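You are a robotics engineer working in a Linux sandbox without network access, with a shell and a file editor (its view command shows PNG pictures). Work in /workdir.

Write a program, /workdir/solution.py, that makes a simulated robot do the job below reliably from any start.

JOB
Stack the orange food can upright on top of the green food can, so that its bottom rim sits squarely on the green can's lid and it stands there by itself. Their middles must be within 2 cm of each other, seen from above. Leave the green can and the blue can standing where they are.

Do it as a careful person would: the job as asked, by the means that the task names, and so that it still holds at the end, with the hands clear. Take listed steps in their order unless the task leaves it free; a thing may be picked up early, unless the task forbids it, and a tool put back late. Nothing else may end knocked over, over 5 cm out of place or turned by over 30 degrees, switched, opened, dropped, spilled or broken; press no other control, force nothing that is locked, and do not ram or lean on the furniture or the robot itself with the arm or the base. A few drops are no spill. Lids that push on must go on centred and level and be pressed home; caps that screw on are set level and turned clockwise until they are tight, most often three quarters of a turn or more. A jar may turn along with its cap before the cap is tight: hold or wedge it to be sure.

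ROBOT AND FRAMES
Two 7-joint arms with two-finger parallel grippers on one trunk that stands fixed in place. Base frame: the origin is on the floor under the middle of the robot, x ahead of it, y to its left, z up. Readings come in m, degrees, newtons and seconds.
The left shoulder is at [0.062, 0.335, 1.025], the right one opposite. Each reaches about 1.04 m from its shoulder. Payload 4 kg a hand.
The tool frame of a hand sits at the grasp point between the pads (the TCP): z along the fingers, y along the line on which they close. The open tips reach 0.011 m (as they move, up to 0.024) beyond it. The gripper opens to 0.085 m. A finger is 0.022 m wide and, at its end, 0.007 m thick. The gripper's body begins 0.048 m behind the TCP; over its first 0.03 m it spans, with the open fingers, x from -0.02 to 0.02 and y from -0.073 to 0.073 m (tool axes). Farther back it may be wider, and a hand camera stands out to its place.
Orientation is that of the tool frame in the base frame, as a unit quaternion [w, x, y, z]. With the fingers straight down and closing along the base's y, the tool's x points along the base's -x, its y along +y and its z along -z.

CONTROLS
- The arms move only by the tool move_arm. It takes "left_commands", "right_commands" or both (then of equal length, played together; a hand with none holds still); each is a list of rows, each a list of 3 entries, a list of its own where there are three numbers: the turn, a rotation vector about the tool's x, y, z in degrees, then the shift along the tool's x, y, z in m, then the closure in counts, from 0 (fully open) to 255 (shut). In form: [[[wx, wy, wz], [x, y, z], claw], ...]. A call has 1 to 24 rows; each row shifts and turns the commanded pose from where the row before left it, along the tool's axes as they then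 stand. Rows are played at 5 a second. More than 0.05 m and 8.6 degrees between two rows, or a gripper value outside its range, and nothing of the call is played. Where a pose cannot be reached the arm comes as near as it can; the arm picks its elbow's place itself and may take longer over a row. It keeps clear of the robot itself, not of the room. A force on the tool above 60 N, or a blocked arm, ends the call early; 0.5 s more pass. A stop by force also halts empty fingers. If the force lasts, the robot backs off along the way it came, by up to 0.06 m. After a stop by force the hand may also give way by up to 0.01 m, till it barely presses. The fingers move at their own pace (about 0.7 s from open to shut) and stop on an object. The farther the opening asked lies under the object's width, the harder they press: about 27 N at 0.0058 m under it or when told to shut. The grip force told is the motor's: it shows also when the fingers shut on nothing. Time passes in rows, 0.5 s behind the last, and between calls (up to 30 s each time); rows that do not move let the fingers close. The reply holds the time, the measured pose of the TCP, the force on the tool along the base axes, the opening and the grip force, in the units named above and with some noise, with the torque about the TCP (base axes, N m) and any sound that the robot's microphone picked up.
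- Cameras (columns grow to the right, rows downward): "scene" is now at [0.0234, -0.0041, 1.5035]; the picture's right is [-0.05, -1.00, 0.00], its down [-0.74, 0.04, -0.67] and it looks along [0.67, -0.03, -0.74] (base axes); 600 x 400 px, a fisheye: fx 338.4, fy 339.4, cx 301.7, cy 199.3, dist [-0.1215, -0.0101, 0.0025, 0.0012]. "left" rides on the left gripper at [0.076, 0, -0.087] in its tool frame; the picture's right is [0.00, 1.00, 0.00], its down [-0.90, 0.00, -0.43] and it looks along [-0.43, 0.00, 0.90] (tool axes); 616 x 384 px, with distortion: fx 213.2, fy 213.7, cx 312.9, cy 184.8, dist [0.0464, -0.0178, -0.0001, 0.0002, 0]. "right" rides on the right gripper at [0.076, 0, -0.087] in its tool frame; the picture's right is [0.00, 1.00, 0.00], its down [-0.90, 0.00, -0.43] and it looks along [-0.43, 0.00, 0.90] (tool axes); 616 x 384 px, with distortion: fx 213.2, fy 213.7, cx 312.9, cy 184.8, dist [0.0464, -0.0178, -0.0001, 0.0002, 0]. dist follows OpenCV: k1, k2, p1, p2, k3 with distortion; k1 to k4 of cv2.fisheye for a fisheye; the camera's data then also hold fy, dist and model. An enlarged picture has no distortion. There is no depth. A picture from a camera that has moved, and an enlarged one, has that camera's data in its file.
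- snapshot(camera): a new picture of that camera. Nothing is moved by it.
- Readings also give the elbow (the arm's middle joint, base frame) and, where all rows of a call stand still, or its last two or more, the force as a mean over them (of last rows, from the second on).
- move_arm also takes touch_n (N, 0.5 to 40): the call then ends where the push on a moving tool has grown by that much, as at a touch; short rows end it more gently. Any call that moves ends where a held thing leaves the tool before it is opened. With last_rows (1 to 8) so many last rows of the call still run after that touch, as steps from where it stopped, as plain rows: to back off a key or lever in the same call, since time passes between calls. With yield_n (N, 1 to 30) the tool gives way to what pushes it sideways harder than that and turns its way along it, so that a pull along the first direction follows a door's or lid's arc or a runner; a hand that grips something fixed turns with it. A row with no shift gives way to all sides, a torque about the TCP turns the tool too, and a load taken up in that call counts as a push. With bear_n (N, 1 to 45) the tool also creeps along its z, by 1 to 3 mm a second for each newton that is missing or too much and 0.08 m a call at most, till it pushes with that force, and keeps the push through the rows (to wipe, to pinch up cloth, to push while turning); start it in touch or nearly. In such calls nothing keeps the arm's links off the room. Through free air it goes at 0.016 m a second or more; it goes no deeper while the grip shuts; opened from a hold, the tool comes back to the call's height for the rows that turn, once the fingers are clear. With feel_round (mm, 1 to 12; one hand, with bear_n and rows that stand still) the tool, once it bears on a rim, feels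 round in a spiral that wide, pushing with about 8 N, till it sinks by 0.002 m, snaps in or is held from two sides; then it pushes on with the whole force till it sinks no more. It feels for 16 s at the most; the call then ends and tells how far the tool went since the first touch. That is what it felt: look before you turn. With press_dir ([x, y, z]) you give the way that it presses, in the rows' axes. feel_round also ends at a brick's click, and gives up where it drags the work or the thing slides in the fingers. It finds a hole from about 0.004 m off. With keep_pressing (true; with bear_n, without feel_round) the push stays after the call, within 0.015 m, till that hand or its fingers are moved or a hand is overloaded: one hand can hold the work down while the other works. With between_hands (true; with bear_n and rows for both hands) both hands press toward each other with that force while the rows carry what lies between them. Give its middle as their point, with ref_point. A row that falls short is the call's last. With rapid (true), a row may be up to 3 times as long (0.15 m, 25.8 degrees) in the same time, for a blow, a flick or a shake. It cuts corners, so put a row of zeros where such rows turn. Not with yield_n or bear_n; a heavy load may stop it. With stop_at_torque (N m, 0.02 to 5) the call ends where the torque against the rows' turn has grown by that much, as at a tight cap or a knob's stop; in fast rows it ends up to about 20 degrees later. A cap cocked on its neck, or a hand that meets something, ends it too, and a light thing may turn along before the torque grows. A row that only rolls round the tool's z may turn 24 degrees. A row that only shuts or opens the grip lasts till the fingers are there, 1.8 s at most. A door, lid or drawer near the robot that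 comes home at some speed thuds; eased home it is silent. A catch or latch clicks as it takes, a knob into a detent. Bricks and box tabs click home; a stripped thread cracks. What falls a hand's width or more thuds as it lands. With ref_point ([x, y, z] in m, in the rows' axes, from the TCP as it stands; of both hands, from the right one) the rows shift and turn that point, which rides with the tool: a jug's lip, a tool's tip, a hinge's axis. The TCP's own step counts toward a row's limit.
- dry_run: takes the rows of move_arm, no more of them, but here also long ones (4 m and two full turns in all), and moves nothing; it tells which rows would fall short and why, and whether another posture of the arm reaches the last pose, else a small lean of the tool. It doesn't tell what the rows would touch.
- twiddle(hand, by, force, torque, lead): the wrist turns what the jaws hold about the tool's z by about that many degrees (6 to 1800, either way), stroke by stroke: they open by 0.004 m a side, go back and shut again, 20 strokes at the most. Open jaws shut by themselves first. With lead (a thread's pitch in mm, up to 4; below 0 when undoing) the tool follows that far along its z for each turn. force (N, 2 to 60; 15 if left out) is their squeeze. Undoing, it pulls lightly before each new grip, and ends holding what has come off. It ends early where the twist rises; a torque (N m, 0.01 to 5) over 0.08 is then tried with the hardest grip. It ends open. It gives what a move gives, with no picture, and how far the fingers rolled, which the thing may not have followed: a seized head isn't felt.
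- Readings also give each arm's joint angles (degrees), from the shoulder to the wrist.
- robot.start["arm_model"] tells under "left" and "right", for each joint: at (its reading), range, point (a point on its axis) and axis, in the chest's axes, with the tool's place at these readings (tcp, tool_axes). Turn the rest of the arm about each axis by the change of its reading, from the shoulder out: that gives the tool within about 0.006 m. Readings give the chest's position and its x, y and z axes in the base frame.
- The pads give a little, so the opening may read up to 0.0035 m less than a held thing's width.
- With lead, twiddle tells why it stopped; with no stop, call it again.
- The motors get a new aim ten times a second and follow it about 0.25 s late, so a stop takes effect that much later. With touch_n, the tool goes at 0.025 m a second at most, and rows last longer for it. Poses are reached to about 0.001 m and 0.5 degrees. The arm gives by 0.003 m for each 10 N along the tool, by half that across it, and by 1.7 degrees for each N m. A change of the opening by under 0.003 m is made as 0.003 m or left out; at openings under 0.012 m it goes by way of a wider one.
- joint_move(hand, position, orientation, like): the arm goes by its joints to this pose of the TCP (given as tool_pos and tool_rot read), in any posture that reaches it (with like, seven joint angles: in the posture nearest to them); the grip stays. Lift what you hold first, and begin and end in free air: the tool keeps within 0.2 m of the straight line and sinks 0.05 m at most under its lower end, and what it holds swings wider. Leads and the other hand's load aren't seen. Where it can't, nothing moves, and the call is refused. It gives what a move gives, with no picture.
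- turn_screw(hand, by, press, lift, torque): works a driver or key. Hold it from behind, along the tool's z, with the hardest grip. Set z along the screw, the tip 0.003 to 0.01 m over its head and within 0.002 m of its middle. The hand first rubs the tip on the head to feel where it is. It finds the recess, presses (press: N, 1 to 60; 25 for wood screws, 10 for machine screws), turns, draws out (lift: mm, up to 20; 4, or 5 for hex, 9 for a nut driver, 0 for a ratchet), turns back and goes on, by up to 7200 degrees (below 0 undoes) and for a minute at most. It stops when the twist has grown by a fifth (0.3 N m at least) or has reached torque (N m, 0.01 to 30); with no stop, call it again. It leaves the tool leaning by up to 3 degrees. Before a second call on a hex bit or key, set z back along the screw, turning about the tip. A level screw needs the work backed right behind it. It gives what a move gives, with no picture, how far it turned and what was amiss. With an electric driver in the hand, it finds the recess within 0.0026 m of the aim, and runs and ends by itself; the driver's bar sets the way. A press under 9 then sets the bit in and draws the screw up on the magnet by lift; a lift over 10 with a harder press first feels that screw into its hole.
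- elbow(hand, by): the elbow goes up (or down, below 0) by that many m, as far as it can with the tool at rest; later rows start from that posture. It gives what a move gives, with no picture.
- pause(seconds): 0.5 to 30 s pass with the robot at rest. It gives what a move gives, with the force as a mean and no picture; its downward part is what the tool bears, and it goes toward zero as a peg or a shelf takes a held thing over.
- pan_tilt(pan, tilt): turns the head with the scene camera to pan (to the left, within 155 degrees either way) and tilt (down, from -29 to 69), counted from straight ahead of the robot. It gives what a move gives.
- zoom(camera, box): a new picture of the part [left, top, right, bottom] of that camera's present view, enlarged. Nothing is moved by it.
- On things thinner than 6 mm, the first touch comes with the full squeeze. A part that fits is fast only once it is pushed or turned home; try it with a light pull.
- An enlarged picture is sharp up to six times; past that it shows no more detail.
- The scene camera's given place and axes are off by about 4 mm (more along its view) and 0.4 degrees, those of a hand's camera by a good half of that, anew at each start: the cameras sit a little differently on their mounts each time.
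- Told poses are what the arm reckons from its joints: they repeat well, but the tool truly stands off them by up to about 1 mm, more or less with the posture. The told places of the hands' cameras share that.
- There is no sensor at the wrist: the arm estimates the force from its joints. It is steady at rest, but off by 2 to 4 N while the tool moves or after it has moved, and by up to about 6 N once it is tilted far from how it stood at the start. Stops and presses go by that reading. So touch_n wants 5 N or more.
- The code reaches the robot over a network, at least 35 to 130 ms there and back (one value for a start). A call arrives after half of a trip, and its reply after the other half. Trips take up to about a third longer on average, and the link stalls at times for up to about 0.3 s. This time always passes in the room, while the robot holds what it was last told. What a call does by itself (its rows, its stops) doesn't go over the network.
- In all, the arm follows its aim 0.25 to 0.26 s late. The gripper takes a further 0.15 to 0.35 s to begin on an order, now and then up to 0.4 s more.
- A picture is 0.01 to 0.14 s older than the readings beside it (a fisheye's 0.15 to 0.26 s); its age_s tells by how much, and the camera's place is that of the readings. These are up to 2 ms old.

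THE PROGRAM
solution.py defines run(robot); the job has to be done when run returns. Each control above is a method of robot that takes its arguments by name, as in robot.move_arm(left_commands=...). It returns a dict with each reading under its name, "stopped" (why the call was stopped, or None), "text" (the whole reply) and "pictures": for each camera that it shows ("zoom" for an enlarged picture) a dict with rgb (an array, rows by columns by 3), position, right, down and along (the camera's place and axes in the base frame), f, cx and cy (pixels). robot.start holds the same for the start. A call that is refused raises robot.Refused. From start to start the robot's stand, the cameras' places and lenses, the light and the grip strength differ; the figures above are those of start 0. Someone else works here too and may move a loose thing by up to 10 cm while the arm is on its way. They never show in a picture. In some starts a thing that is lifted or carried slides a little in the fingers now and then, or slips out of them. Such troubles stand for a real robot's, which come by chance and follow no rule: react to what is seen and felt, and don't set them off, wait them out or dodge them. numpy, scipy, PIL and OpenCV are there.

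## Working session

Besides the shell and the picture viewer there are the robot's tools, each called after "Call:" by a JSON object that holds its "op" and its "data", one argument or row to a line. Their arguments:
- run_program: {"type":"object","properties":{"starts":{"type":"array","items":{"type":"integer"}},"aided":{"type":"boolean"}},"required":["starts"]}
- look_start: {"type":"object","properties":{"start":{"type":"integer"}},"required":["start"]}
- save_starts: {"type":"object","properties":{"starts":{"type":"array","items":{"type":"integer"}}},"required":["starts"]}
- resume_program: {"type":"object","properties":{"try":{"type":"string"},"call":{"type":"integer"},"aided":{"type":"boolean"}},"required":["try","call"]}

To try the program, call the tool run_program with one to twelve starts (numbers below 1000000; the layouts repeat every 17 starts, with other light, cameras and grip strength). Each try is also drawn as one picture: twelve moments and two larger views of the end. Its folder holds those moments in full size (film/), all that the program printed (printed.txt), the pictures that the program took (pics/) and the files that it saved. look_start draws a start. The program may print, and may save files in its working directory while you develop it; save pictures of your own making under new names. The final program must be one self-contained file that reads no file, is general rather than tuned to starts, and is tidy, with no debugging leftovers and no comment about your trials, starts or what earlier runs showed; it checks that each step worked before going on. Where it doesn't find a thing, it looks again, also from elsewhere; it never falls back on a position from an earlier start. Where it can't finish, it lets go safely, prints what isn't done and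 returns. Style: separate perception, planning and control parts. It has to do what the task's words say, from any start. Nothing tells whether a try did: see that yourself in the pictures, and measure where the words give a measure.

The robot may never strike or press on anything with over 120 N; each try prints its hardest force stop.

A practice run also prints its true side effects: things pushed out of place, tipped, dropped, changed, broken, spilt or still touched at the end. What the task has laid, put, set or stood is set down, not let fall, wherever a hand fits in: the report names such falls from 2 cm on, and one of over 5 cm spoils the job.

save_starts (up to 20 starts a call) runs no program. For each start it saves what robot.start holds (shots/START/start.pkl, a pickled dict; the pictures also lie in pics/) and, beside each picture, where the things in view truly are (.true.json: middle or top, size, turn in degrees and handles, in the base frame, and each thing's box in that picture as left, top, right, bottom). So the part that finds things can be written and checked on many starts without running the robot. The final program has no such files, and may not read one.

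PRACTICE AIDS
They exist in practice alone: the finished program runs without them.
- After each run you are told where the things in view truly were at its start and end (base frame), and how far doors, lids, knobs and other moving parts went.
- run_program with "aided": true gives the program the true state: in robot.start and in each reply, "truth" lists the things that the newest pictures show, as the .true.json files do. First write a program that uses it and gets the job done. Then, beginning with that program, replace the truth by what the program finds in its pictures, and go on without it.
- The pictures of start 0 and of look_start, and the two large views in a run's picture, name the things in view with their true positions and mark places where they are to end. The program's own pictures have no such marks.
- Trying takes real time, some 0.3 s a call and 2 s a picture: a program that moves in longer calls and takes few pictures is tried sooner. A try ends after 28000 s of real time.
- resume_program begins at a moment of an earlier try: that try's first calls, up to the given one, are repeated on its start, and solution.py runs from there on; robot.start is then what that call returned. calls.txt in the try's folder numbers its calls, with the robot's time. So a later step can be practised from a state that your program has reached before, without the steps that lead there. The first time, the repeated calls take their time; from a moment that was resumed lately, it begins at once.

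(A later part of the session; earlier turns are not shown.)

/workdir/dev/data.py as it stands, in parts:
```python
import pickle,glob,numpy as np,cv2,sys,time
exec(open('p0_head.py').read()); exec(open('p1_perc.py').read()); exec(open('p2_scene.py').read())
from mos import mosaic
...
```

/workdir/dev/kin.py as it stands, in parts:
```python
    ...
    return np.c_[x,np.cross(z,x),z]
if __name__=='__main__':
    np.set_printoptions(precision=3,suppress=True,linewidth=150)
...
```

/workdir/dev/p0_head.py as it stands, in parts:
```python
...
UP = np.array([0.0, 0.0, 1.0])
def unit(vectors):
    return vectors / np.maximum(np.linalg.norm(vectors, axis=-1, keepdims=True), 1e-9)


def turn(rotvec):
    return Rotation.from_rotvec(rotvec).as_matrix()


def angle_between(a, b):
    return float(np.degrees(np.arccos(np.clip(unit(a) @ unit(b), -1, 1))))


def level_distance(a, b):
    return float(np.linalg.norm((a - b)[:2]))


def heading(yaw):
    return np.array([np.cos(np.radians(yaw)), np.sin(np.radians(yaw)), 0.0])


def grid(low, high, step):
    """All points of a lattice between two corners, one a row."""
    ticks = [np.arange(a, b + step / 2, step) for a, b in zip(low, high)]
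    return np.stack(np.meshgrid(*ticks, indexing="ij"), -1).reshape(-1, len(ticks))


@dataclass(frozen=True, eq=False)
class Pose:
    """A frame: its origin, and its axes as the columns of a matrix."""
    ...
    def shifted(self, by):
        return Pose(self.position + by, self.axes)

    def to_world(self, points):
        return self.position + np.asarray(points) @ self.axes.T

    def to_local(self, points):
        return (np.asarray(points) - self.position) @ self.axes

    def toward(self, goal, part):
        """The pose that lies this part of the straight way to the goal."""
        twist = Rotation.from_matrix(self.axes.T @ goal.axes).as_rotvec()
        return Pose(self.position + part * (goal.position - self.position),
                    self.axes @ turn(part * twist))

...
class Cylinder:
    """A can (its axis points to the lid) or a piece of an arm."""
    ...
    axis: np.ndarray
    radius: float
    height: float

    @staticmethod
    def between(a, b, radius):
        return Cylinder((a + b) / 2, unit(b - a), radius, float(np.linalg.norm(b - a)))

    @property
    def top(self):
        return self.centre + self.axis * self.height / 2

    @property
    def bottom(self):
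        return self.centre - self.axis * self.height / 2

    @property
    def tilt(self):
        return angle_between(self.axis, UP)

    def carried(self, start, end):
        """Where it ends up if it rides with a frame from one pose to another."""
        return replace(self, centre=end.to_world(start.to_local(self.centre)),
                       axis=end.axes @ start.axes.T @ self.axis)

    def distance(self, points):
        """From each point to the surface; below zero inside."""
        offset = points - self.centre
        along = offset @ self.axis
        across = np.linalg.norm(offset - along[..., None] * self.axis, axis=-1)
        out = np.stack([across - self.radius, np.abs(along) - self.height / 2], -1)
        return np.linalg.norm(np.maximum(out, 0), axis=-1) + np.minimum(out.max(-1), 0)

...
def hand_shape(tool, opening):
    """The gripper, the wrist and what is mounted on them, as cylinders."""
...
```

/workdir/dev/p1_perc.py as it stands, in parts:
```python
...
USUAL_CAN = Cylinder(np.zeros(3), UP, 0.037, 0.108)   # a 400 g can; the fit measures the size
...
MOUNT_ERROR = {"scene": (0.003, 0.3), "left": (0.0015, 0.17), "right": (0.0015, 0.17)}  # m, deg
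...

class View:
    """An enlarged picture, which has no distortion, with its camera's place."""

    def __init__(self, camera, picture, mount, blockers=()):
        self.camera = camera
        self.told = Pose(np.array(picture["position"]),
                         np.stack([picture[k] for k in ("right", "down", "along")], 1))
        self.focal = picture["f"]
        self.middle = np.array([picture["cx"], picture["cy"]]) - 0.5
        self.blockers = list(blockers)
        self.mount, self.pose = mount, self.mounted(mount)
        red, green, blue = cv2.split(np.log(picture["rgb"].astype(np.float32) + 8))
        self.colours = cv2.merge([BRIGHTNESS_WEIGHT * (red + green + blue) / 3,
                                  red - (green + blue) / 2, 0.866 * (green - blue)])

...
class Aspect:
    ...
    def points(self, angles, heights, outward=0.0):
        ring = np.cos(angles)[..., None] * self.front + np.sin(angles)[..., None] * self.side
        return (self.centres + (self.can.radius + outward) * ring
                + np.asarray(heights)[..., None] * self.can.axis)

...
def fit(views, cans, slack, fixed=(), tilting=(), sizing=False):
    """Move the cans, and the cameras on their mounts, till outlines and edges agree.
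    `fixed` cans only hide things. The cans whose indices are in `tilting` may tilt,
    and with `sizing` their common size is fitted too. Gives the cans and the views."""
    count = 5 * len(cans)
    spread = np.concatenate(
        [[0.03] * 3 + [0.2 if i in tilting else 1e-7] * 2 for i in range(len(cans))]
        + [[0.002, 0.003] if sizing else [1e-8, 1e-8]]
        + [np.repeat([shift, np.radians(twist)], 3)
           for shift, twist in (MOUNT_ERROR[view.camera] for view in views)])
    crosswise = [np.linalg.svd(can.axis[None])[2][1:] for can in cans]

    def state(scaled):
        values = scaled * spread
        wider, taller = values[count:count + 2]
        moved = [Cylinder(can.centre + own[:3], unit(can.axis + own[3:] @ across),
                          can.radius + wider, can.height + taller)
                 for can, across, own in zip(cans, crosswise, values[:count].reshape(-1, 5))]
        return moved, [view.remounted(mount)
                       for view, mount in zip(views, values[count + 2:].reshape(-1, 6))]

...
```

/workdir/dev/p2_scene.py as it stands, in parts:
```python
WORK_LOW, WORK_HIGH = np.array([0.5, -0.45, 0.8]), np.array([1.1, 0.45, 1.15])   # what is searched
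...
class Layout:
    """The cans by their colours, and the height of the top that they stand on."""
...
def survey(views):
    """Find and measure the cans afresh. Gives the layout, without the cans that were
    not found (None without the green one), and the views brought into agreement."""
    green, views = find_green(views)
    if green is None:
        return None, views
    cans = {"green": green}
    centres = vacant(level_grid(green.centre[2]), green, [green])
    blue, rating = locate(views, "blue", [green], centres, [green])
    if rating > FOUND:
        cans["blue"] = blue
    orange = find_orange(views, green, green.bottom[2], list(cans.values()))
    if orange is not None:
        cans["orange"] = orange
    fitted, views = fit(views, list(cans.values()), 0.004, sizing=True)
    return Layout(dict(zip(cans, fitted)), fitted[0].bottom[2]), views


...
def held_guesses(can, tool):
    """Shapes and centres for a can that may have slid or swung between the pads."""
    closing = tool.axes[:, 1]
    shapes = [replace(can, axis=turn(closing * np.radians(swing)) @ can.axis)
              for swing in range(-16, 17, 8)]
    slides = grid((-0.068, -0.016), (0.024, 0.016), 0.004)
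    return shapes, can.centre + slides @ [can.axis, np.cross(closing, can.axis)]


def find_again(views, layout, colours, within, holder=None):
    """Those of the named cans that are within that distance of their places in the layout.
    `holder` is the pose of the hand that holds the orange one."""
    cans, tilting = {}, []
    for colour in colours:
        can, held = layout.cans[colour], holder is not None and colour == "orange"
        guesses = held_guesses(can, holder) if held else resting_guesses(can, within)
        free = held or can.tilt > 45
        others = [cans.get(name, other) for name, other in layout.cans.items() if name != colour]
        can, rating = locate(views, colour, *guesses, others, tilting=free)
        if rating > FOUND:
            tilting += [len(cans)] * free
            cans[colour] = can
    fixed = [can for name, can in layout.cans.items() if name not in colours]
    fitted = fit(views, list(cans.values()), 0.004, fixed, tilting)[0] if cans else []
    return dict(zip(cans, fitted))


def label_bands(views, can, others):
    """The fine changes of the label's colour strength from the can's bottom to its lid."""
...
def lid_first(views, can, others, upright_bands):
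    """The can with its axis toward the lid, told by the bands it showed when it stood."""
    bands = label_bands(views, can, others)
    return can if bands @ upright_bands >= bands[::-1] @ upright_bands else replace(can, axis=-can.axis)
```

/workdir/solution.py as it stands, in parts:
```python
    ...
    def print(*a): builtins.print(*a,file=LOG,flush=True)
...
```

```bash
cd /workdir/dev; python3 - <<'EOF'
s=open('p0_head.py').read()
a=s.index('    def toward('); b=s.index('@dataclass(frozen=True, eq=False)\nclass Cylinder')
s=s[:a]+'''    def turned(self, rotation, about):
        return Pose(about + rotation @ (self.position - about), rotation @ self.axes)


'''+s[b:]
s=s.replace('''def level_distance''','''def swing(a, b):
    """The shortest turn that takes direction a to b, as a rotation vector."""
    return unit(np.cross(a, b)) * np.radians(angle_between(a, b))


def crosswise(axis):
    """Two unit vectors square to the axis and to each other."""
    return np.linalg.svd(axis[None])[2][1:]


def level_distance''')
s=s.replace('''    def distance(self, points):''','''    def surface(self):
        """Points all over its side, rims included."""
        angles = np.arange(12)[:, None] * np.pi / 6
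        ring = self.radius * np.hstack([np.cos(angles), np.sin(angles)]) @ crosswise(self.axis)
        spine = np.linspace(self.bottom, self.top, int(self.height / 0.02) + 2)
        return (spine[:, None] + ring).reshape(-1, 3)

    def distance(self, points):''')
s=s.replace('''    @property
    def tilt(self):
        return angle_between(self.axis, UP)
''','''    @property
    def tilt(self):
        return angle_between(self.axis, UP)

    @property
    def lying(self):
        return abs(self.tilt - 90) < 45
''')
open('p0_head.py','w').write(s)
s=open('p1_perc.py').read()
s=s.replace("    crosswise = [np.linalg.svd(can.axis[None])[2][1:] for can in cans]\n","    sideways = [crosswise(can.axis) for can in cans]\n").replace("zip(cans, crosswise, values","zip(cans, sideways, values")
s=s.replace('''        self.told = Pose(np.array(picture["position"]),
                         np.stack([picture[k] for k in ("right", "down", "along")], 1))
''','''        self.told = camera_pose(picture)
''')
s=s.replace('''class View:''','''def camera_pose(picture):
    return Pose(np.array(picture["position"]),
                np.stack([picture[key] for key in ("right", "down", "along")], 1))


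class View:''')
open('p1_perc.py','w').write(s)
s=open('p2_scene.py').read()
s=s.replace("free = held or can.tilt > 45","free = held or can.lying")
s=s.replace('''def find_again(views, layout, colours, within, holder=None):''','''def find_again(views, layout, colours, within, holder=None, sizing=False):''')
s=s.replace("0.004, fixed, tilting)[0]","0.004, fixed, tilting, sizing)[0]")
s=s.replace('''    """Find and measure the cans afresh.''','''    """Find the cans afresh.''')
s=s.replace("fit(views, list(cans.values()), 0.004, sizing=True)","fit(views, list(cans.values()), 0.004)")
s=s.replace("for swing in range(-16, 17, 8)]","for angle in range(-16, 17, 8)]").replace("np.radians(swing))","np.radians(angle))")
s=s.replace('''    return can if bands @ upright_bands >= bands[::-1] @ upright_bands else replace(can, axis=-can.axis)
''','''    flipped = unit(bands[::-1]) @ unit(upright_bands) - unit(bands) @ unit(upright_bands)
    doubt = 0.0 if can.lying else 0.4        # a standing can seldom lands on its lid
    return replace(can, axis=-can.axis) if flipped > doubt else can
''')
s+='''class Eyes:
    """Takes enlarged pictures of a place with the head's and the hands' cameras."""

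    def __init__(self, robot, arms):
        self.robot, self.arms = robot, arms
        self.lenses = dict(robot.start["pictures"])
        self.mounts = {camera: np.zeros(6) for camera in MOUNT_ERROR}
        self.on_hand = {}
        for side, arm in arms.items():
            camera = camera_pose(self.lenses[side])
            self.on_hand[side] = Pose(arm.pose.to_local(camera.position),
                                      arm.pose.axes.T @ camera.axes)

    def turn_head(self, pan, tilt):
        self.robot.pan_tilt(pan=pan, tilt=tilt)
        self.lenses["scene"] = self.robot.snapshot(camera="scene")["pictures"]["scene"]

    def keep_mounts(self, views):
        self.mounts.update({view.camera: view.mount for view in views})

    def box_around(self, camera, points):
        """The part of the camera's plain picture that holds these points."""
        lens = self.lenses[camera]
        if camera in self.on_hand:
            tool, own = self.arms[camera].pose, self.on_hand[camera]
            local = Pose(tool.to_world(own.position), tool.axes @ own.axes).to_local(points)
        else:
            local = camera_pose(lens).to_local(points)
        flat = local[:, :2] / np.maximum(local[:, 2:], 0.02)
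        if lens.get("model") == "fisheye":
            angle = np.arctan(np.linalg.norm(flat, axis=1, keepdims=True))
            flat = unit(flat) * angle * (1 + lens["dist"][0] * angle ** 2)
        pixels = lens["f"] * flat + [lens["cx"], lens["cy"]]
        size = np.array(lens["rgb"].shape[1::-1])
        low = np.clip(pixels.min(0), 0, size - 100)
        return [int(v) for v in (*low, *np.clip(pixels.max(0), low + 100, size))]

    def look(self, points, cameras=("scene", "left", "right")):
        blockers = [piece for arm in self.arms.values() for piece in arm.shape()]
        views = []
        for camera in cameras:
            reply = self.robot.zoom(camera=camera, box=self.box_around(camera, points))
            views.append(View(camera, reply["pictures"]["zoom"], self.mounts[camera], blockers))
        return views

    def look_at(self, cans, margin, cameras=("scene", "left", "right")):
        grown = [replace(can, radius=can.radius + margin, height=can.height + 0.06) for can in cans]
        return self.look(np.concatenate([can.surface() for can in grown]), cameras)


'''
open('p2_scene.py','w').write(s)
EOF
cat > p3_plan.py <<'EOF'
# ================================================================== planning

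OPEN_WIDTH = 0.085
CARRY_GAP = 0.028                   # under the carried can, over the tops of the others
STAND_OFFS = (0.15, 0.10, 0.06)     # where the hand stops to look on its way to the can
# How far the hand leans to the lid's side (degrees), where it then holds the can (from
# its middle to the lid, in heights) so that the palm stays clear, and what that costs.
HOLDS = ((15, 0.11, 0), (0, 0.05, 20), (30, 0.24, 40), (-15, 0.0, 60), (-30, -0.24, 90))


def tool_pose(position, yaw, pitch):
    """The fingers point along a heading and down by a pitch, with the camera on top."""
    fingers = heading(yaw) * np.cos(np.radians(pitch)) - UP * np.sin(np.radians(pitch))
    closing = np.cross(heading(yaw), UP)
    return Pose(np.array(position), np.stack([np.cross(closing, fingers), closing, fingers], 1))


def route(start, goal, step=0.03, long_roll=False):
    """Poses on a straight way that starts and ends softly, the goal among them.
    The fingers swing the shortest way; the hand rolls about them either way round."""
    swung = swing(start.axes[:, 2], goal.axes[:, 2])
    rest = (turn(swung) @ start.axes).T @ goal.axes
    roll = np.arctan2(rest[1, 0], rest[0, 0])
    if long_roll:
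        roll -= np.copysign(2 * np.pi, roll)
    shift = goal.position - start.position
    steps = max(np.linalg.norm(shift) / step, np.degrees(np.hypot(np.linalg.norm(swung), roll)) / 8)
    parts = np.linspace(0, 1, int(1.5 * steps) + 3)[1:]
    return [Pose(start.position + part * shift,
                 turn(part * swung) @ start.axes @ turn(part * roll * UP))
            for part in parts ** 2 * (3 - 2 * parts)]


def backed_off(tool, by):
    """The hand drawn back along its fingers, though never downward."""
    away = -tool.axes[:, 2]
    return tool.shifted(by * unit(np.array([away[0], away[1], max(away[2], 0)])))


def stood_up(tool, can, bottom, yaw=0.0):
    """The pose of the hand in which its can is upright, turned by yaw, with its bottom there."""
    rotation = turn(UP * np.radians(yaw)) @ turn(swing(can.axis, UP))
    return tool.turned(rotation, can.bottom).shifted(bottom - can.bottom)


@dataclass
class Pick:
    """The way to a can and up with it."""
    transit: list       # from where the hand is to the first stand-off
    grasp: Pose
    lift: list          # from the grasp till the can is upright at carrying height
    cost: float


class Planner:
    """Chooses poses of the working hand that are in reach and clear of the cans."""

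    def __init__(self, shoulder, arm_length, hand_length):
        self.shoulder, self.arm_length, self.hand_length = shoulder, arm_length, hand_length
        origin = Pose(np.zeros(3), np.eye(3))
        self.hand = np.concatenate([piece.surface() for piece in hand_shape(origin, OPEN_WIDTH)])

    def strain(self, poses):
        """0 where the arm is at ease, rising to 1 where it is folded up or stretched out."""
        worst = 0.0
        for pose in poses:
            arm = pose.to_world([0, 0, -self.hand_length]) - self.shoulder
            stretch = np.linalg.norm(arm) / self.arm_length
            bend = angle_between(arm, pose.axes[:, 2])
            worst = max(worst, (0.42 - stretch) / 0.07, (stretch - 0.88) / 0.1, (bend - 85) / 35)
        return worst

    def price(self, poses, obstacles, counter, load=None):
        """The cost of strain and narrowness along these poses; infinite if they are not
        possible. `load` is the points of a held can in the tool's frame."""
        strain = self.strain(poses)
        if strain > 1:
            return np.inf
        hand = np.concatenate([pose.to_world(self.hand) for pose in poses])
        room = min([can.distance(hand).min() for can in obstacles], default=1.0)
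        if load is not None:
            carried = np.concatenate([pose.to_world(load) for pose in poses])
            room = min([room] + [can.distance(carried).min() + 0.006 for can in obstacles])
        headroom = hand[:, 2].min() - counter
        if room < 0.005 or headroom < 0.005:
            return np.inf
        return 40 * strain + 3000 * (max(0.025 - room, 0) + max(0.015 - headroom, 0))

    def yaw_toward(self, point):
        return np.degrees(np.arctan2(*(point - self.shoulder)[1::-1]))

    def grasps(self, can, yaw):
        """Poses with the pads across the can, and their costs; `yaw` is the liked heading."""
        liked = unit(-UP + can.axis * can.axis[2]) if can.lying else heading(yaw)
        for angle in range(-20, 21, 5) if can.lying else range(-70, 71, 5):
            inward = turn(can.axis * np.radians(angle)) @ liked
            for lean, along, cost in HOLDS:
                fingers = inward * np.cos(np.radians(lean)) - can.axis * np.sin(np.radians(lean))
                closing = np.cross(inward, can.axis if can.tilt < 135 else -can.axis)
                axes = np.stack([np.cross(closing, fingers), closing, fingers], 1)
                yield Pose(can.centre + can.axis * along * can.height, axes), cost + abs(angle)

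    def lifts(self, grasp, can, bottom):
        """Ways from a grasp till the can is upright with its bottom there."""
        if can.tilt < 45:
            yield route(grasp, grasp.shifted(UP * (bottom - can.bottom)[2]))
            return
        raised = grasp.shifted(UP * 0.045)
        fingers = stood_up(grasp, can, bottom).axes[:, 2]
        yaw = self.yaw_toward(bottom) - np.degrees(np.arctan2(fingers[1], fingers[0]))
        for extra in (10, 35, -15):
            upright = stood_up(grasp, can, bottom, yaw + extra)
            for long_roll in (False, True):
                yield route(grasp, raised) + route(raised, upright, long_roll=long_roll)

    def picks(self, tool, layout):
        """The possible ways to take the orange can, the best first."""
        can, green, others = layout.cans["orange"], layout.cans["green"], layout.others("orange")
        bottom = np.array([*can.centre[:2], green.top[2] + CARRY_GAP])
        picks = []
        for grasp, cost in self.grasps(can, self.yaw_toward(green.centre)):
            stops = [backed_off(grasp, by) for by in stand_offs(can)]
            cost += self.price([*stops, backed_off(grasp, 0.03), grasp], others, layout.counter)
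            if cost == np.inf:
                continue
            load = grasp.to_local(can.surface())
            transits = [(self.price(way, [can, *others], layout.counter) + len(way), way)
                        for way in (route(tool, stops[0], long_roll=long) for long in (False, True))]
            lifts = [(self.price(way, others, layout.counter, load) + len(way), way)
                     for way in self.lifts(grasp, can, bottom)]
            for lift_cost, lift in sorted(lifts, key=lambda entry: entry[0])[:2]:
                if lift_cost < np.inf and self.hover(lift[-1], can.carried(grasp, lift[-1]), layout):
                    picks += [Pick(transit, grasp, lift, cost + lift_cost + transit_cost)
                              for transit_cost, transit in transits if transit_cost < np.inf]
        return sorted(picks, key=lambda pick: pick.cost)

    def hover(self, tool, can, layout):
        """The pose that holds the can upright over the green one, or None."""
        green, others = layout.cans["green"], layout.others("orange")
        if can.tilt < 2:
            can = replace(can, axis=UP)
        best, best_cost = None, np.inf
        for yaw in sorted(range(-60, 61, 10), key=abs):
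            if abs(yaw) < best_cost:
                seated = stood_up(tool, can, green.top, yaw)
                above = seated.shifted(UP * CARRY_GAP)
                cost = abs(yaw) + self.price([above, seated, backed_off(seated, STAND_OFFS[1])],
                                             others, layout.counter)
                if cost < best_cost:
                    best, best_cost = above, cost
        return best


def stand_offs(can):
    return STAND_OFFS[1:] if can.lying else STAND_OFFS


def carry_route(tool, goal):
    """Up first if the goal is higher, across, and only then down."""
    rise = UP * (goal.position - tool.position)[2]
    corner = tool.shifted(rise) if rise[2] > 0 else goal.shifted(-rise)
    if abs(rise[2]) < 0.005:
        return route(tool, goal)
    return route(tool, corner) + route(corner, goal)


def descent(tool, gap):
    """Straight down to a support that is expected `gap` below, slowly near it, and a bit past."""
    slow_from = max(gap - 0.008, 0)
    depths = np.r_[np.arange(0.006, slow_from, 0.006), np.arange(slow_from, gap + 0.008, 0.002) + 0.002]
    return [tool.shifted(-UP * depth) for depth in depths]


EOF
cat > p4_ctl.py <<'EOF'
# =================================================================== control

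OPEN, SHUT = 0, 255
MAX_ROWS = 24
TOUCH_FORCE = 6.0


class Arm:
    """One arm: its readings, and its moves as lists of poses of the tool."""

    def __init__(self, robot, side):
        self.robot, self.side = robot, side
        self.reading = robot.start
        self.closure = OPEN

    @property
    def pose(self):
        w, x, y, z = self.reading[f"{self.side}_tool_rot"]
        return Pose(np.array(self.reading[f"{self.side}_tool_pos"]),
                    Rotation.from_quat([x, y, z, w]).as_matrix())

    @property
    def opening(self):
        return self.reading[f"{self.side}_gripper_width"]

    def shape(self):
        wrist, elbow = self.pose.to_world([0, 0, -0.31]), np.array(self.reading[f"{self.side}_elbow"])
        return hand_shape(self.pose, self.opening) + [Cylinder.between(wrist, elbow, 0.05)]

    def dimensions(self):
        """The shoulder's place, the length from there to the wrist, and on to the TCP."""
        start = self.robot.start
        model = start["arm_model"][self.side]
        shoulder, elbow, wrist = np.array(model["point"])[[1, 3, 5]]
        return (start["chest position"] + shoulder @ np.array(start["chest axes"]),
                np.linalg.norm(elbow - shoulder) + np.linalg.norm(wrist - elbow),
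                np.linalg.norm(model["tcp"] - wrist))

    def rows(self, poses):
        return [[Rotation.from_matrix(a.axes.T @ b.axes).as_rotvec(degrees=True).tolist(),
                 a.to_local(b.position).tolist(), self.closure]
                for a, b in zip([self.pose, *poses], poses)]

    def play(self, rows, **options):
        """Play the rows; gives the reason if they were stopped early, else None."""
        for first in range(0, len(rows), MAX_ROWS):
            commands = {f"{self.side}_commands": rows[first:first + MAX_ROWS]}
            self.reading = self.robot.move_arm(**commands, **options)
            if self.reading["stopped"]:
                return self.reading["stopped"]
        return None

    def can_follow(self, poses):
        picked = np.unique(np.linspace(0, len(poses) - 1, MAX_ROWS).round().astype(int))
        rows = self.rows([poses[i] for i in picked])
        try:
            reply = self.robot.dry_run(**{f"{self.side}_commands": rows})
        except self.robot.Refused:
            return False
        return "every row is in reach" in reply["text"]

    def follow(self, poses):
        """Whether the hand got to the last pose without a stop."""
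        stopped = self.play(self.rows(poses))
        return not stopped and np.linalg.norm(self.pose.position - poses[-1].position) < 0.008

    def feel_along(self, poses):
        """Whether the move ended early, as it does at a touch."""
        return self.play(self.rows(poses), touch_n=TOUCH_FORCE) is not None

    def jump(self, pose, posture):
        """By the joints, through free air, into the posture nearest to the given one."""
        x, y, z, w = Rotation.from_matrix(pose.axes).as_quat().tolist()
        self.reading = self.robot.joint_move(hand=self.side, position=pose.position.tolist(),
                                             orientation=[w, x, y, z], like=posture)

    def set_fingers(self, closure):
        self.closure = closure
        self.play([[[0, 0, 0], [0, 0, 0], closure]])

    def holds(self, can):
        return self.closure == SHUT and abs(self.opening - 2 * can.radius) < 0.007


EOF
cat > p5_job.py <<'EOF'
# ======================================================================= job

ATTEMPTS = 14
CENTRED = 0.008         # the finished stack's cans may be this far apart, seen from above
POSTURES = {"left": [-25, 20, 16, 105, 95, -80, -52], "right": [10, 0, 20, 128, 60, -30, -45]}
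# Where to look from: the head's pan and tilt, and the hands. The first is the resting place.
STATIONS = (
    ((0, 35), {"left": tool_pose((0.58, 0.33, 1.15), -55, 15),
               "right": tool_pose((0.56, -0.27, 1.15), 20, 20)}),
    ((-12, 38), {"left": tool_pose((0.56, 0.24, 1.22), -40, 25),
                 "right": tool_pose((0.58, -0.42, 1.20), 35, 25)}),
    ((12, 38), {"left": tool_pose((0.58, 0.40, 1.20), -35, 25),
                "right": tool_pose((0.58, -0.20, 1.22), 20, 30)}),
)


class Setback(Exception):
    """A step did not work; the hand draws back and the job goes on from a fresh look."""


class Stuck(Exception):
    """The job cannot be finished."""


class Stacker:
    def __init__(self, robot):
        self.robot = robot
        self.arms = {side: Arm(robot, side) for side in ("left", "right")}
        self.arm = self.arms["right"]
        self.eyes = Eyes(robot, self.arms)
        self.planner = Planner(*self.arm.dimensions())
        self.layout = None
        self.bands = None       # of the orange label, as first seen
        self.pick = None        # the way that the can in the hand came
        self.seen_from = None   # the hand's pose when the can in it was last seen

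    # ---- looking

    def take_station(self, station):
        head, poses = station
        for side, arm in self.arms.items():
            self.bring(arm, poses[side])
        self.eyes.turn_head(*head)

    def bring(self, arm, goal):
        """Move an empty hand that is in free air to a pose."""
        off = np.linalg.norm(arm.pose.position - goal.position)
        if off < 0.005 and np.allclose(arm.pose.axes, goal.axes, atol=0.03):
            return
        way = route(arm.pose, goal)
        if angle_between(arm.pose.axes[:, 0], goal.axes[:, 0]) < 60 and arm.can_follow(way):
            if not arm.follow(way):
                raise Stuck(f"the {arm.side} arm was stopped on its way")
            return
        if arm.pose.position[2] < goal.position[2]:
            arm.follow(route(arm.pose, Pose(goal.position, arm.pose.axes)))
        arm.jump(goal, POSTURES[arm.side])

    def survey_from(self, station):
        """Whether the green and the orange can were found from there."""
        self.take_station(station)
        corners = grid((0, 0, 0.4), (1, 1, 0.6), 1) * (WORK_HIGH - WORK_LOW) + WORK_LOW
        layout, views = survey(self.eyes.look(corners))
        if layout is None or "orange" not in layout.cans:
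            return False
        self.eyes.keep_mounts(views)
        views = self.eyes.look_at(layout.cans.values(), 0.04)
        cans = find_again(views, layout, list(layout.cans), 0.02, sizing=True)
        if not {"green", "orange"} <= cans.keys():
            return False
        layout = Layout({**layout.cans, **cans}, cans["green"].bottom[2])
        can, others = cans["orange"], layout.others("orange")
        if self.bands is None:
            self.bands = label_bands(views, can, others)
        layout.cans["orange"] = lid_first(views, can, others, self.bands)
        self.layout = layout
        return True

    def look_over(self):
        """Find the cans, from other places if need be, and end at the resting place."""
        if self.survey_from(STATIONS[0]):
            return
        found = any(self.survey_from(station) for station in STATIONS[1:])
        if found:
            self.take_station(STATIONS[0])
        elif not self.survey_from(STATIONS[0]):
            raise Stuck("the orange can and the standing green can are not both to be seen")

    def check_unmoved(self, colours, cameras):
        """Look at resting cans again; small corrections are taken into the layout."""
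        cans = self.layout.cans
        views = self.eyes.look_at([cans[colour] for colour in colours], 0.04, cameras)
        found = find_again(views, self.layout, colours, 0.02)
        for colour in colours:
            if colour not in found or level_distance(found[colour].centre, cans[colour].centre) > 0.008:
                raise Setback(f"the {colour} can is no longer where it was")
        if found["orange"].lying:
            found["orange"] = replace(found["orange"], axis=unit(found["orange"].axis * [1, 1, 0]))
        cans.update(found)

    def look_at_load(self):
        """Measure the can in the hand and the green can; gives both."""
        cans, tool = self.layout.cans, self.arm.pose
        cans["orange"] = cans["orange"].carried(self.seen_from, tool)
        self.seen_from = tool
        for margin, within in ((0.05, 0.02), (0.15, 0.12)):
            self.check_grip()
            views = self.eyes.look_at([cans["orange"], cans["green"]], margin)
            found = find_again(views, self.layout, ["orange", "green"], within, holder=tool)
            if len(found) == 2:
                cans.update(found)
                return found["orange"], found["green"]
        raise Setback("the carried can and the green can are not both to be seen")

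    # ---- steps

    def check_grip(self):
        if not self.arm.holds(self.layout.cans["orange"]):
            raise Setback("the can slipped out of the fingers")

    def carry_along(self, poses):
        arrived = self.arm.follow(poses)
        self.check_grip()
        if not arrived:
            raise Setback("the arm was stopped with the can")

    def choose_pick(self):
        for pick in self.planner.picks(self.arm.pose, self.layout)[:40]:
            if self.arm.can_follow([*pick.transit, *route(pick.transit[-1], pick.grasp), *pick.lift]):
                return pick
        raise Stuck("the hand has no clear way to the orange can")

    def take(self, pick):
        """Close in on the can, looking at each stop, and shut the fingers on it."""
        cans = self.layout.cans
        planned = cans["orange"]

        def grasp():
            now = cans["orange"]
            pose = pick.grasp.turned(turn(swing(planned.axis, now.axis)), planned.centre)
            return pose.shifted((now.centre - planned.centre) * [1, 1, 0])

        for stop, by in enumerate(stand_offs(planned)):
            way = route(self.arm.pose, backed_off(grasp(), by)) if stop else pick.transit
            if not self.arm.follow(way):
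                raise Setback("the arm was stopped on its way to the can")
            if by > STAND_OFFS[-1]:
                self.check_unmoved(["green", "orange"], ("scene", "left", "right"))
            else:
                self.check_unmoved(["orange"], ("left", "right"))
        if not self.arm.follow(route(self.arm.pose, grasp(), step=0.02)):
            raise Setback("the hand did not get around the can")
        self.arm.set_fingers(SHUT)
        if not self.arm.holds(planned):
            raise Setback("the fingers did not shut on the can")
        self.seen_from = self.arm.pose
        shift = self.arm.pose.position - pick.grasp.position
        self.pick = replace(pick, grasp=self.arm.pose, lift=[pose.shifted(shift) for pose in pick.lift])

    def lift(self):
        self.carry_along(self.pick.lift)
        can, _ = self.look_at_load()
        along = (self.arm.pose.position - can.centre) @ can.axis
        if abs(along) > can.height / 2 - 0.014 or can.tilt > 15:
            raise Setback("the can has slid too far in the fingers")

    def bring_over_green(self):
        cans = self.layout.cans
        can = cans["orange"]
        for _ in range(5):
            goal = self.planner.hover(self.arm.pose, can, self.layout)
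            if goal is None:
                raise Setback("the green can is out of reach with this grip")
            self.carry_along(carry_route(self.arm.pose, goal))
            can, green = self.look_at_load()
            if level_distance(can.bottom, green.top) < 0.003 and can.tilt < 3:
                return
        raise Setback("the can could not be lined up over the green one")

    def seat(self):
        """Lower the can till it is both felt and seen to rest on the green one."""
        can, green = self.layout.cans["orange"], self.layout.cans["green"]
        for _ in range(4):
            touched = self.arm.feel_along(descent(self.arm.pose, (can.bottom - green.top)[2]))
            can, green = self.look_at_load()
            if level_distance(can.bottom, green.top) > CENTRED or can.tilt > 6:
                self.bring_over_green()
                can, green = self.layout.cans["orange"], self.layout.cans["green"]
            elif touched and (can.bottom - green.top)[2] < 0.005:
                self.pick = None
                return
        raise Setback("the can did not come to rest on the green one")

    def put_back(self):
        """Set the can in the hand down as it stood or lay where it was taken."""
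        arm, pick, layout = self.arm, self.pick, self.layout
        can = layout.cans["orange"].carried(self.seen_from, arm.pose)
        if angle_between(pick.grasp.axes[:, 2], pick.lift[-1].axes[:, 2]) > 20:
            low = next(i for i, pose in enumerate(pick.lift)
                       if pose.position[2] > pick.grasp.position[2] + 0.04)
            arm.follow(carry_route(arm.pose, pick.lift[-1]) + pick.lift[low:-1][::-1])
        elif level_distance(arm.pose.position, pick.grasp.position) > 0.02:
            clear = max(layout.cans["green"].top[2] + CARRY_GAP - can.bottom[2], 0)
            above = np.array([*pick.grasp.position[:2], arm.pose.position[2] + clear])
            arm.follow(carry_route(arm.pose, Pose(above, pick.grasp.axes)))
        for _ in range(3):
            can = layout.cans["orange"].carried(self.seen_from, arm.pose)
            below = [other.top[2] for other in layout.others("orange")
                     if level_distance(other.centre, can.centre) < other.radius]
            gap = can.surface()[:, 2].min() - max([layout.counter, *below])
            if gap < 0.005 or not arm.holds(can):
                return
            arm.feel_along(descent(arm.pose, gap))

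    def let_go(self):
        """Leave nothing in the hand, open it and draw it back from the cans."""
        if self.pick is not None and self.arm.holds(self.layout.cans["orange"]):
            self.put_back()
        self.pick = None
        if self.arm.closure != OPEN:
            self.arm.set_fingers(OPEN)
        rest = STATIONS[0][1]["right"]
        if np.linalg.norm(self.arm.pose.position - rest.position) > 0.02:
            back = backed_off(self.arm.pose, STAND_OFFS[1])
            rise = UP * np.clip(rest.position[2] - back.position[2], 0, 0.08)
            self.arm.follow(route(self.arm.pose, back, step=0.02) + route(back, back.shifted(rise)))

    def stack_offset(self):
        """How far the stacked cans' middles are apart from above; None if not stacked."""
        can, green = self.layout.cans["orange"], self.layout.cans["green"]
        offset = level_distance(can.centre, green.centre)
        resting = can.tilt < 5 and abs((can.bottom - green.top)[2]) < 0.008
        return offset if resting and offset < green.radius else None

    def work(self):
        self.look_over()
        for _ in range(ATTEMPTS):
            try:
                self.take(self.choose_pick())
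                self.lift()
                self.bring_over_green()
                self.seat()
            except Setback as setback:
                print(f"Starting over: {setback}.")
            self.let_go()
            self.look_over()
            offset = self.stack_offset()
            if offset is not None and offset < CENTRED:
                return offset
        raise Stuck(f"the stack did not stand after {ATTEMPTS} attempts")


def run(robot):
    stacker = Stacker(robot)
    try:
        offset = stacker.work()
        print(f"Done: the orange can stands on the green one, {1000 * offset:.0f} mm off its middle.")
    except (Stuck, robot.Refused) as reason:
        if stacker.arm.closure == SHUT:
            stacker.let_go()
        print(f"Not done: the orange can is not known to stand on the green one; {reason}.")
EOF
cat > dbg.py <<'EOF'


# ---------------- development wrapper
import pickle as _pk, traceback as _tb
_run = run
def run(robot):
    global locate
    LOG = open('log.txt', 'w'); looks = []; T = {}
    np.set_printoptions(precision=1, suppress=True, linewidth=200)
    def log(*a): print(*a, file=LOG, flush=True)
    N = {'peac': 'orange', 'saue': 'green', 'swee': 'blue'}
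    class Proxy:
        start = robot.start; Refused = robot.Refused
        def __getattr__(s, name):
            def call(**k):
                r = getattr(robot, name)(**k)
                for t in r.get('truth', []):
                    if t['name'][:4] in N: T[N[t['name'][:4]]] = t
                if name in ('move_arm', 'joint_move'):
                    log(' ', name, r['time'], (r['stopped'] or '')[11:62], r['right_tool_pos'], r['right_wrist_force'], r['right_gripper_width'], r['right_finger_force'], np.array(r['right_joint angles']).round(), *([T['orange']['centre'], T['orange'].get('tilt')] if T else []))
                if name == 'dry_run' and 'every row is in reach' not in r['text']: log('  dry', r['text'][:200].replace('\n', ' '))
                return r
            return call
    R = []; _loc = locate
    def locate(*a, **k):
        r = _loc(*a, **k); R.append((a[1][0], round(r[1], 2))); return r
    _look = Eyes.look
    def look(s, *a, **k):
        v = _look(s, *a, **k); looks.append(([(x.camera, x.picture, x.mount, [(b.centre, b.axis, b.radius, b.height) for b in x.blockers]) for x in v], dict(T))); return v
    Eyes.look = look
    _init = View.__init__
    def init(s, camera, picture, *a): _init(s, camera, picture, *a); s.picture = picture
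    View.__init__ = init
    def wrap(name):
        f = getattr(Stacker, name)
        def g(s, *a, **k):
            R.clear()
            try: return f(s, *a, **k)
            except Exception as e:
                log(name, 'RAISED', repr(e)); raise
            finally:
                if s.layout and name != 'choose_pick':
                    log(name, len(looks) - 1, R, *[f"{c[0]}:{(x.centre - T[c]['centre']) * 1e3 if c in T else x.centre * 1e3} t{x.tilt:.0f}" for c, x in s.layout.cans.items()])
        setattr(Stacker, name, g)
    for n in ('survey_from', 'check_unmoved', 'look_at_load', 'put_back', 'choose_pick'): wrap(n)
    try:
        if 'prelude' in globals(): prelude(Proxy(), log)
        else: _run(Proxy())
    finally: _pk.dump(looks, open('looks.pkl', 'wb'))
EOF
cat > build.sh <<'EOF'
#!/bin/bash
cd /workdir/dev; cat p0_head.py p1_perc.py p2_scene.py p3_plan.py p4_ctl.py p5_job.py > final.py
cat final.py "$@" > ../solution.py; python3 -m py_compile ../solution.py
EOF
chmod +x build.sh; ./build.sh dbg.py
cat > t5.py <<'EOF'
import time,pickle
from final import *
np.set_printoptions(precision=3,suppress=True,linewidth=190)
class R: start=pickle.load(open('../shots/0/start.pkl','rb'))
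P=Planner(*Arm(R,'right').dimensions()); print(P.shoulder,P.arm_length,P.hand_length)
tool=STATIONS[0][1]['right']; print([round(P.strain([s[1]['right']]),2) for s in STATIONS])
C=lambda x,y,z=.984,a=UP: replace(USUAL_CAN,centre=np.array([x,y,z]),axis=a)
def show(o,g=(.78,.09),b=(.93,-.02)):
    L=Layout({'orange':o,'green':C(*g),'blue':C(*b)},.93); t=time.time(); p=P.picks(tool,L)
    if not p: return print(o.centre,o.axis,'NONE',round(time.time()-t,1))
    z=p[0].grasp.axes[:,2]; z2=p[0].lift[-1].axes[:,2]
    print(o.centre,o.axis,len(p),round(p[0].cost),'yaw',round(np.degrees(np.arctan2(z[1],z[0]))),'pitch',round(angle_between(z,UP)-90),'->',round(angle_between(z2,UP)-90),len(p[0].transit),len(p[0].lift),round(time.time()-t,1))
if __name__=='__main__':
    for o in((.75,-.09),(.7,-.09),(.62,-.12),(.61,-.05),(.75,0.0),(.84,-.1),(.75,-.24),(.68,.03)): show(C(*o))
    show(C(.78,.08,1.092)); show(C(.75,-.09,a=-UP))
    for yaw in range(0,360,45): show(C(.75,-.12,.967,heading(yaw)))
EOF
python3 t5.py
```

```text
[ 0.063 -0.335  1.025] 0.7351324191668137 0.3095002100160838
[0.0, 0.29, 0.0]
[ 0.75  -0.09   0.984] [0. 0. 1.] 102 18 yaw 31 pitch 15 -> 15 10 8 1.0
[ 0.7   -0.09   0.984] [0. 0. 1.] 108 28 yaw 41 pitch 15 -> 15 9 8 1.1
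[ 0.62  -0.12   0.984] [0. 0. 1.] 92 39 yaw 51 pitch 15 -> 15 8 8 0.9
[ 0.61  -0.05   0.984] [0. 0. 1.] 98 44 yaw 56 pitch 15 -> 15 9 8 1.0
[0.75  0.    0.984] [0. 0. 1.] 56 31 yaw 41 pitch 15 -> 15 13 8 0.6
[ 0.84  -0.1    0.984] [0. 0. 1.] 82 20 yaw 31 pitch 15 -> 15 12 8 0.9
[ 0.75  -0.24   0.984] [0. 0. 1.] 98 16 yaw 31 pitch 15 -> 15 8 8 0.9
[0.68  0.03  0.984] [0. 0. 1.] 112 38 yaw 46 pitch 15 -> 15 13 8 1.1
[0.78  0.08  1.092] [0. 0. 1.] 170 54 yaw 31 pitch 15 -> 15 16 3 1.7
[ 0.75  -0.09   0.984] [-0. -0. -1.] NONE 3.4
[ 0.75  -0.12   0.967] [1. 0. 0.] 20 181 yaw 18 pitch 74 -> -15 13 22 0.7
[ 0.75  -0.12   0.967] [0.707 0.707 0.   ] 16 179 yaw 12 pitch 72 -> -15 13 23 0.7
[ 0.75  -0.12   0.967] [0. 1. 0.] 12 206 yaw 46 pitch 69 -> -15 17 23 0.3
[ 0.75  -0.12   0.967] [-0.707  0.707  0.   ] 28 149 yaw -1 pitch 69 -> 15 26 27 0.4
[ 0.75  -0.12   0.967] [-1.  0.  0.] 52 127 yaw 0 pitch 60 -> 30 34 33 0.7
[ 0.75  -0.12   0.967] [-0.707 -0.707  0.   ] 44 135 yaw 45 pitch 60 -> 30 33 34 0.6
[ 0.75  -0.12   0.967] [-0. -1.  0.] 24 158 yaw 46 pitch 69 -> 15 25 28 0.4
[ 0.75  -0.12   0.967] [ 0.707 -0.707  0.   ] 12 199 yaw -1 pitch 69 -> -15 17 24 0.4
```

```bash
cd /workdir/dev; ls -la; cat build.sh; wc -l p*.py dbg.py
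```

```text
total 172
drwxr-xr-x 2 agent agent  4096 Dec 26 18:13 .
drwxr-xr-x 8 agent agent  4096 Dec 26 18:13 ..
-rwxr-xr-x 1 agent agent   182 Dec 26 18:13 build.sh
-rw-r--r-- 1 agent agent  1965 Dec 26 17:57 col.py
-rw-r--r-- 1 agent agent  1929 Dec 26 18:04 data.py
-rw-r--r-- 1 agent agent  2424 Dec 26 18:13 dbg.py
-rw-r--r-- 1 agent agent 52557 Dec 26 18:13 final.py
-rw-r--r-- 1 agent agent  1932 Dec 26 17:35 kin.py
-rw-r--r-- 1 agent agent   545 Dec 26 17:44 mos.py
-rw-r--r-- 1 agent agent  5656 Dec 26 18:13 p0_head.py
-rw-r--r-- 1 agent agent 13712 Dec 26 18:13 p1_perc.py
-rw-r--r-- 1 agent agent  8823 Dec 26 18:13 p2_scene.py
-rw-r--r-- 1 agent agent  8665 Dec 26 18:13 p3_plan.py
-rw-r--r-- 1 agent agent  3475 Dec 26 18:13 p4_ctl.py
-rw-r--r-- 1 agent agent 12226 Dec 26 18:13 p5_job.py
-rw-r--r-- 1 agent agent   530 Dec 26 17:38 t.py
-rw-r--r-- 1 agent agent   655 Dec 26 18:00 t1.py
-rw-r--r-- 1 agent agent  2181 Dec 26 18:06 t2.py
-rw-r--r-- 1 agent agent  1732 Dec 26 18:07 t3.py
-rw-r--r-- 1 agent agent   409 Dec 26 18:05 t4.py
-rw-r--r-- 1 agent agent  1160 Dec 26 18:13 t5.py
#!/bin/bash
cd /workdir/dev; cat p0_head.py p1_perc.py p2_scene.py p3_plan.py p4_ctl.py p5_job.py > final.py
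cat final.py "$@" > ../solution.py; python3 -m py_compile ../solution.py
  155 p0_head.py
  278 p1_perc.py
  189 p2_scene.py
  173 p3_plan.py
   84 p4_ctl.py
  261 p5_job.py
   49 dbg.py
 1189 total
```

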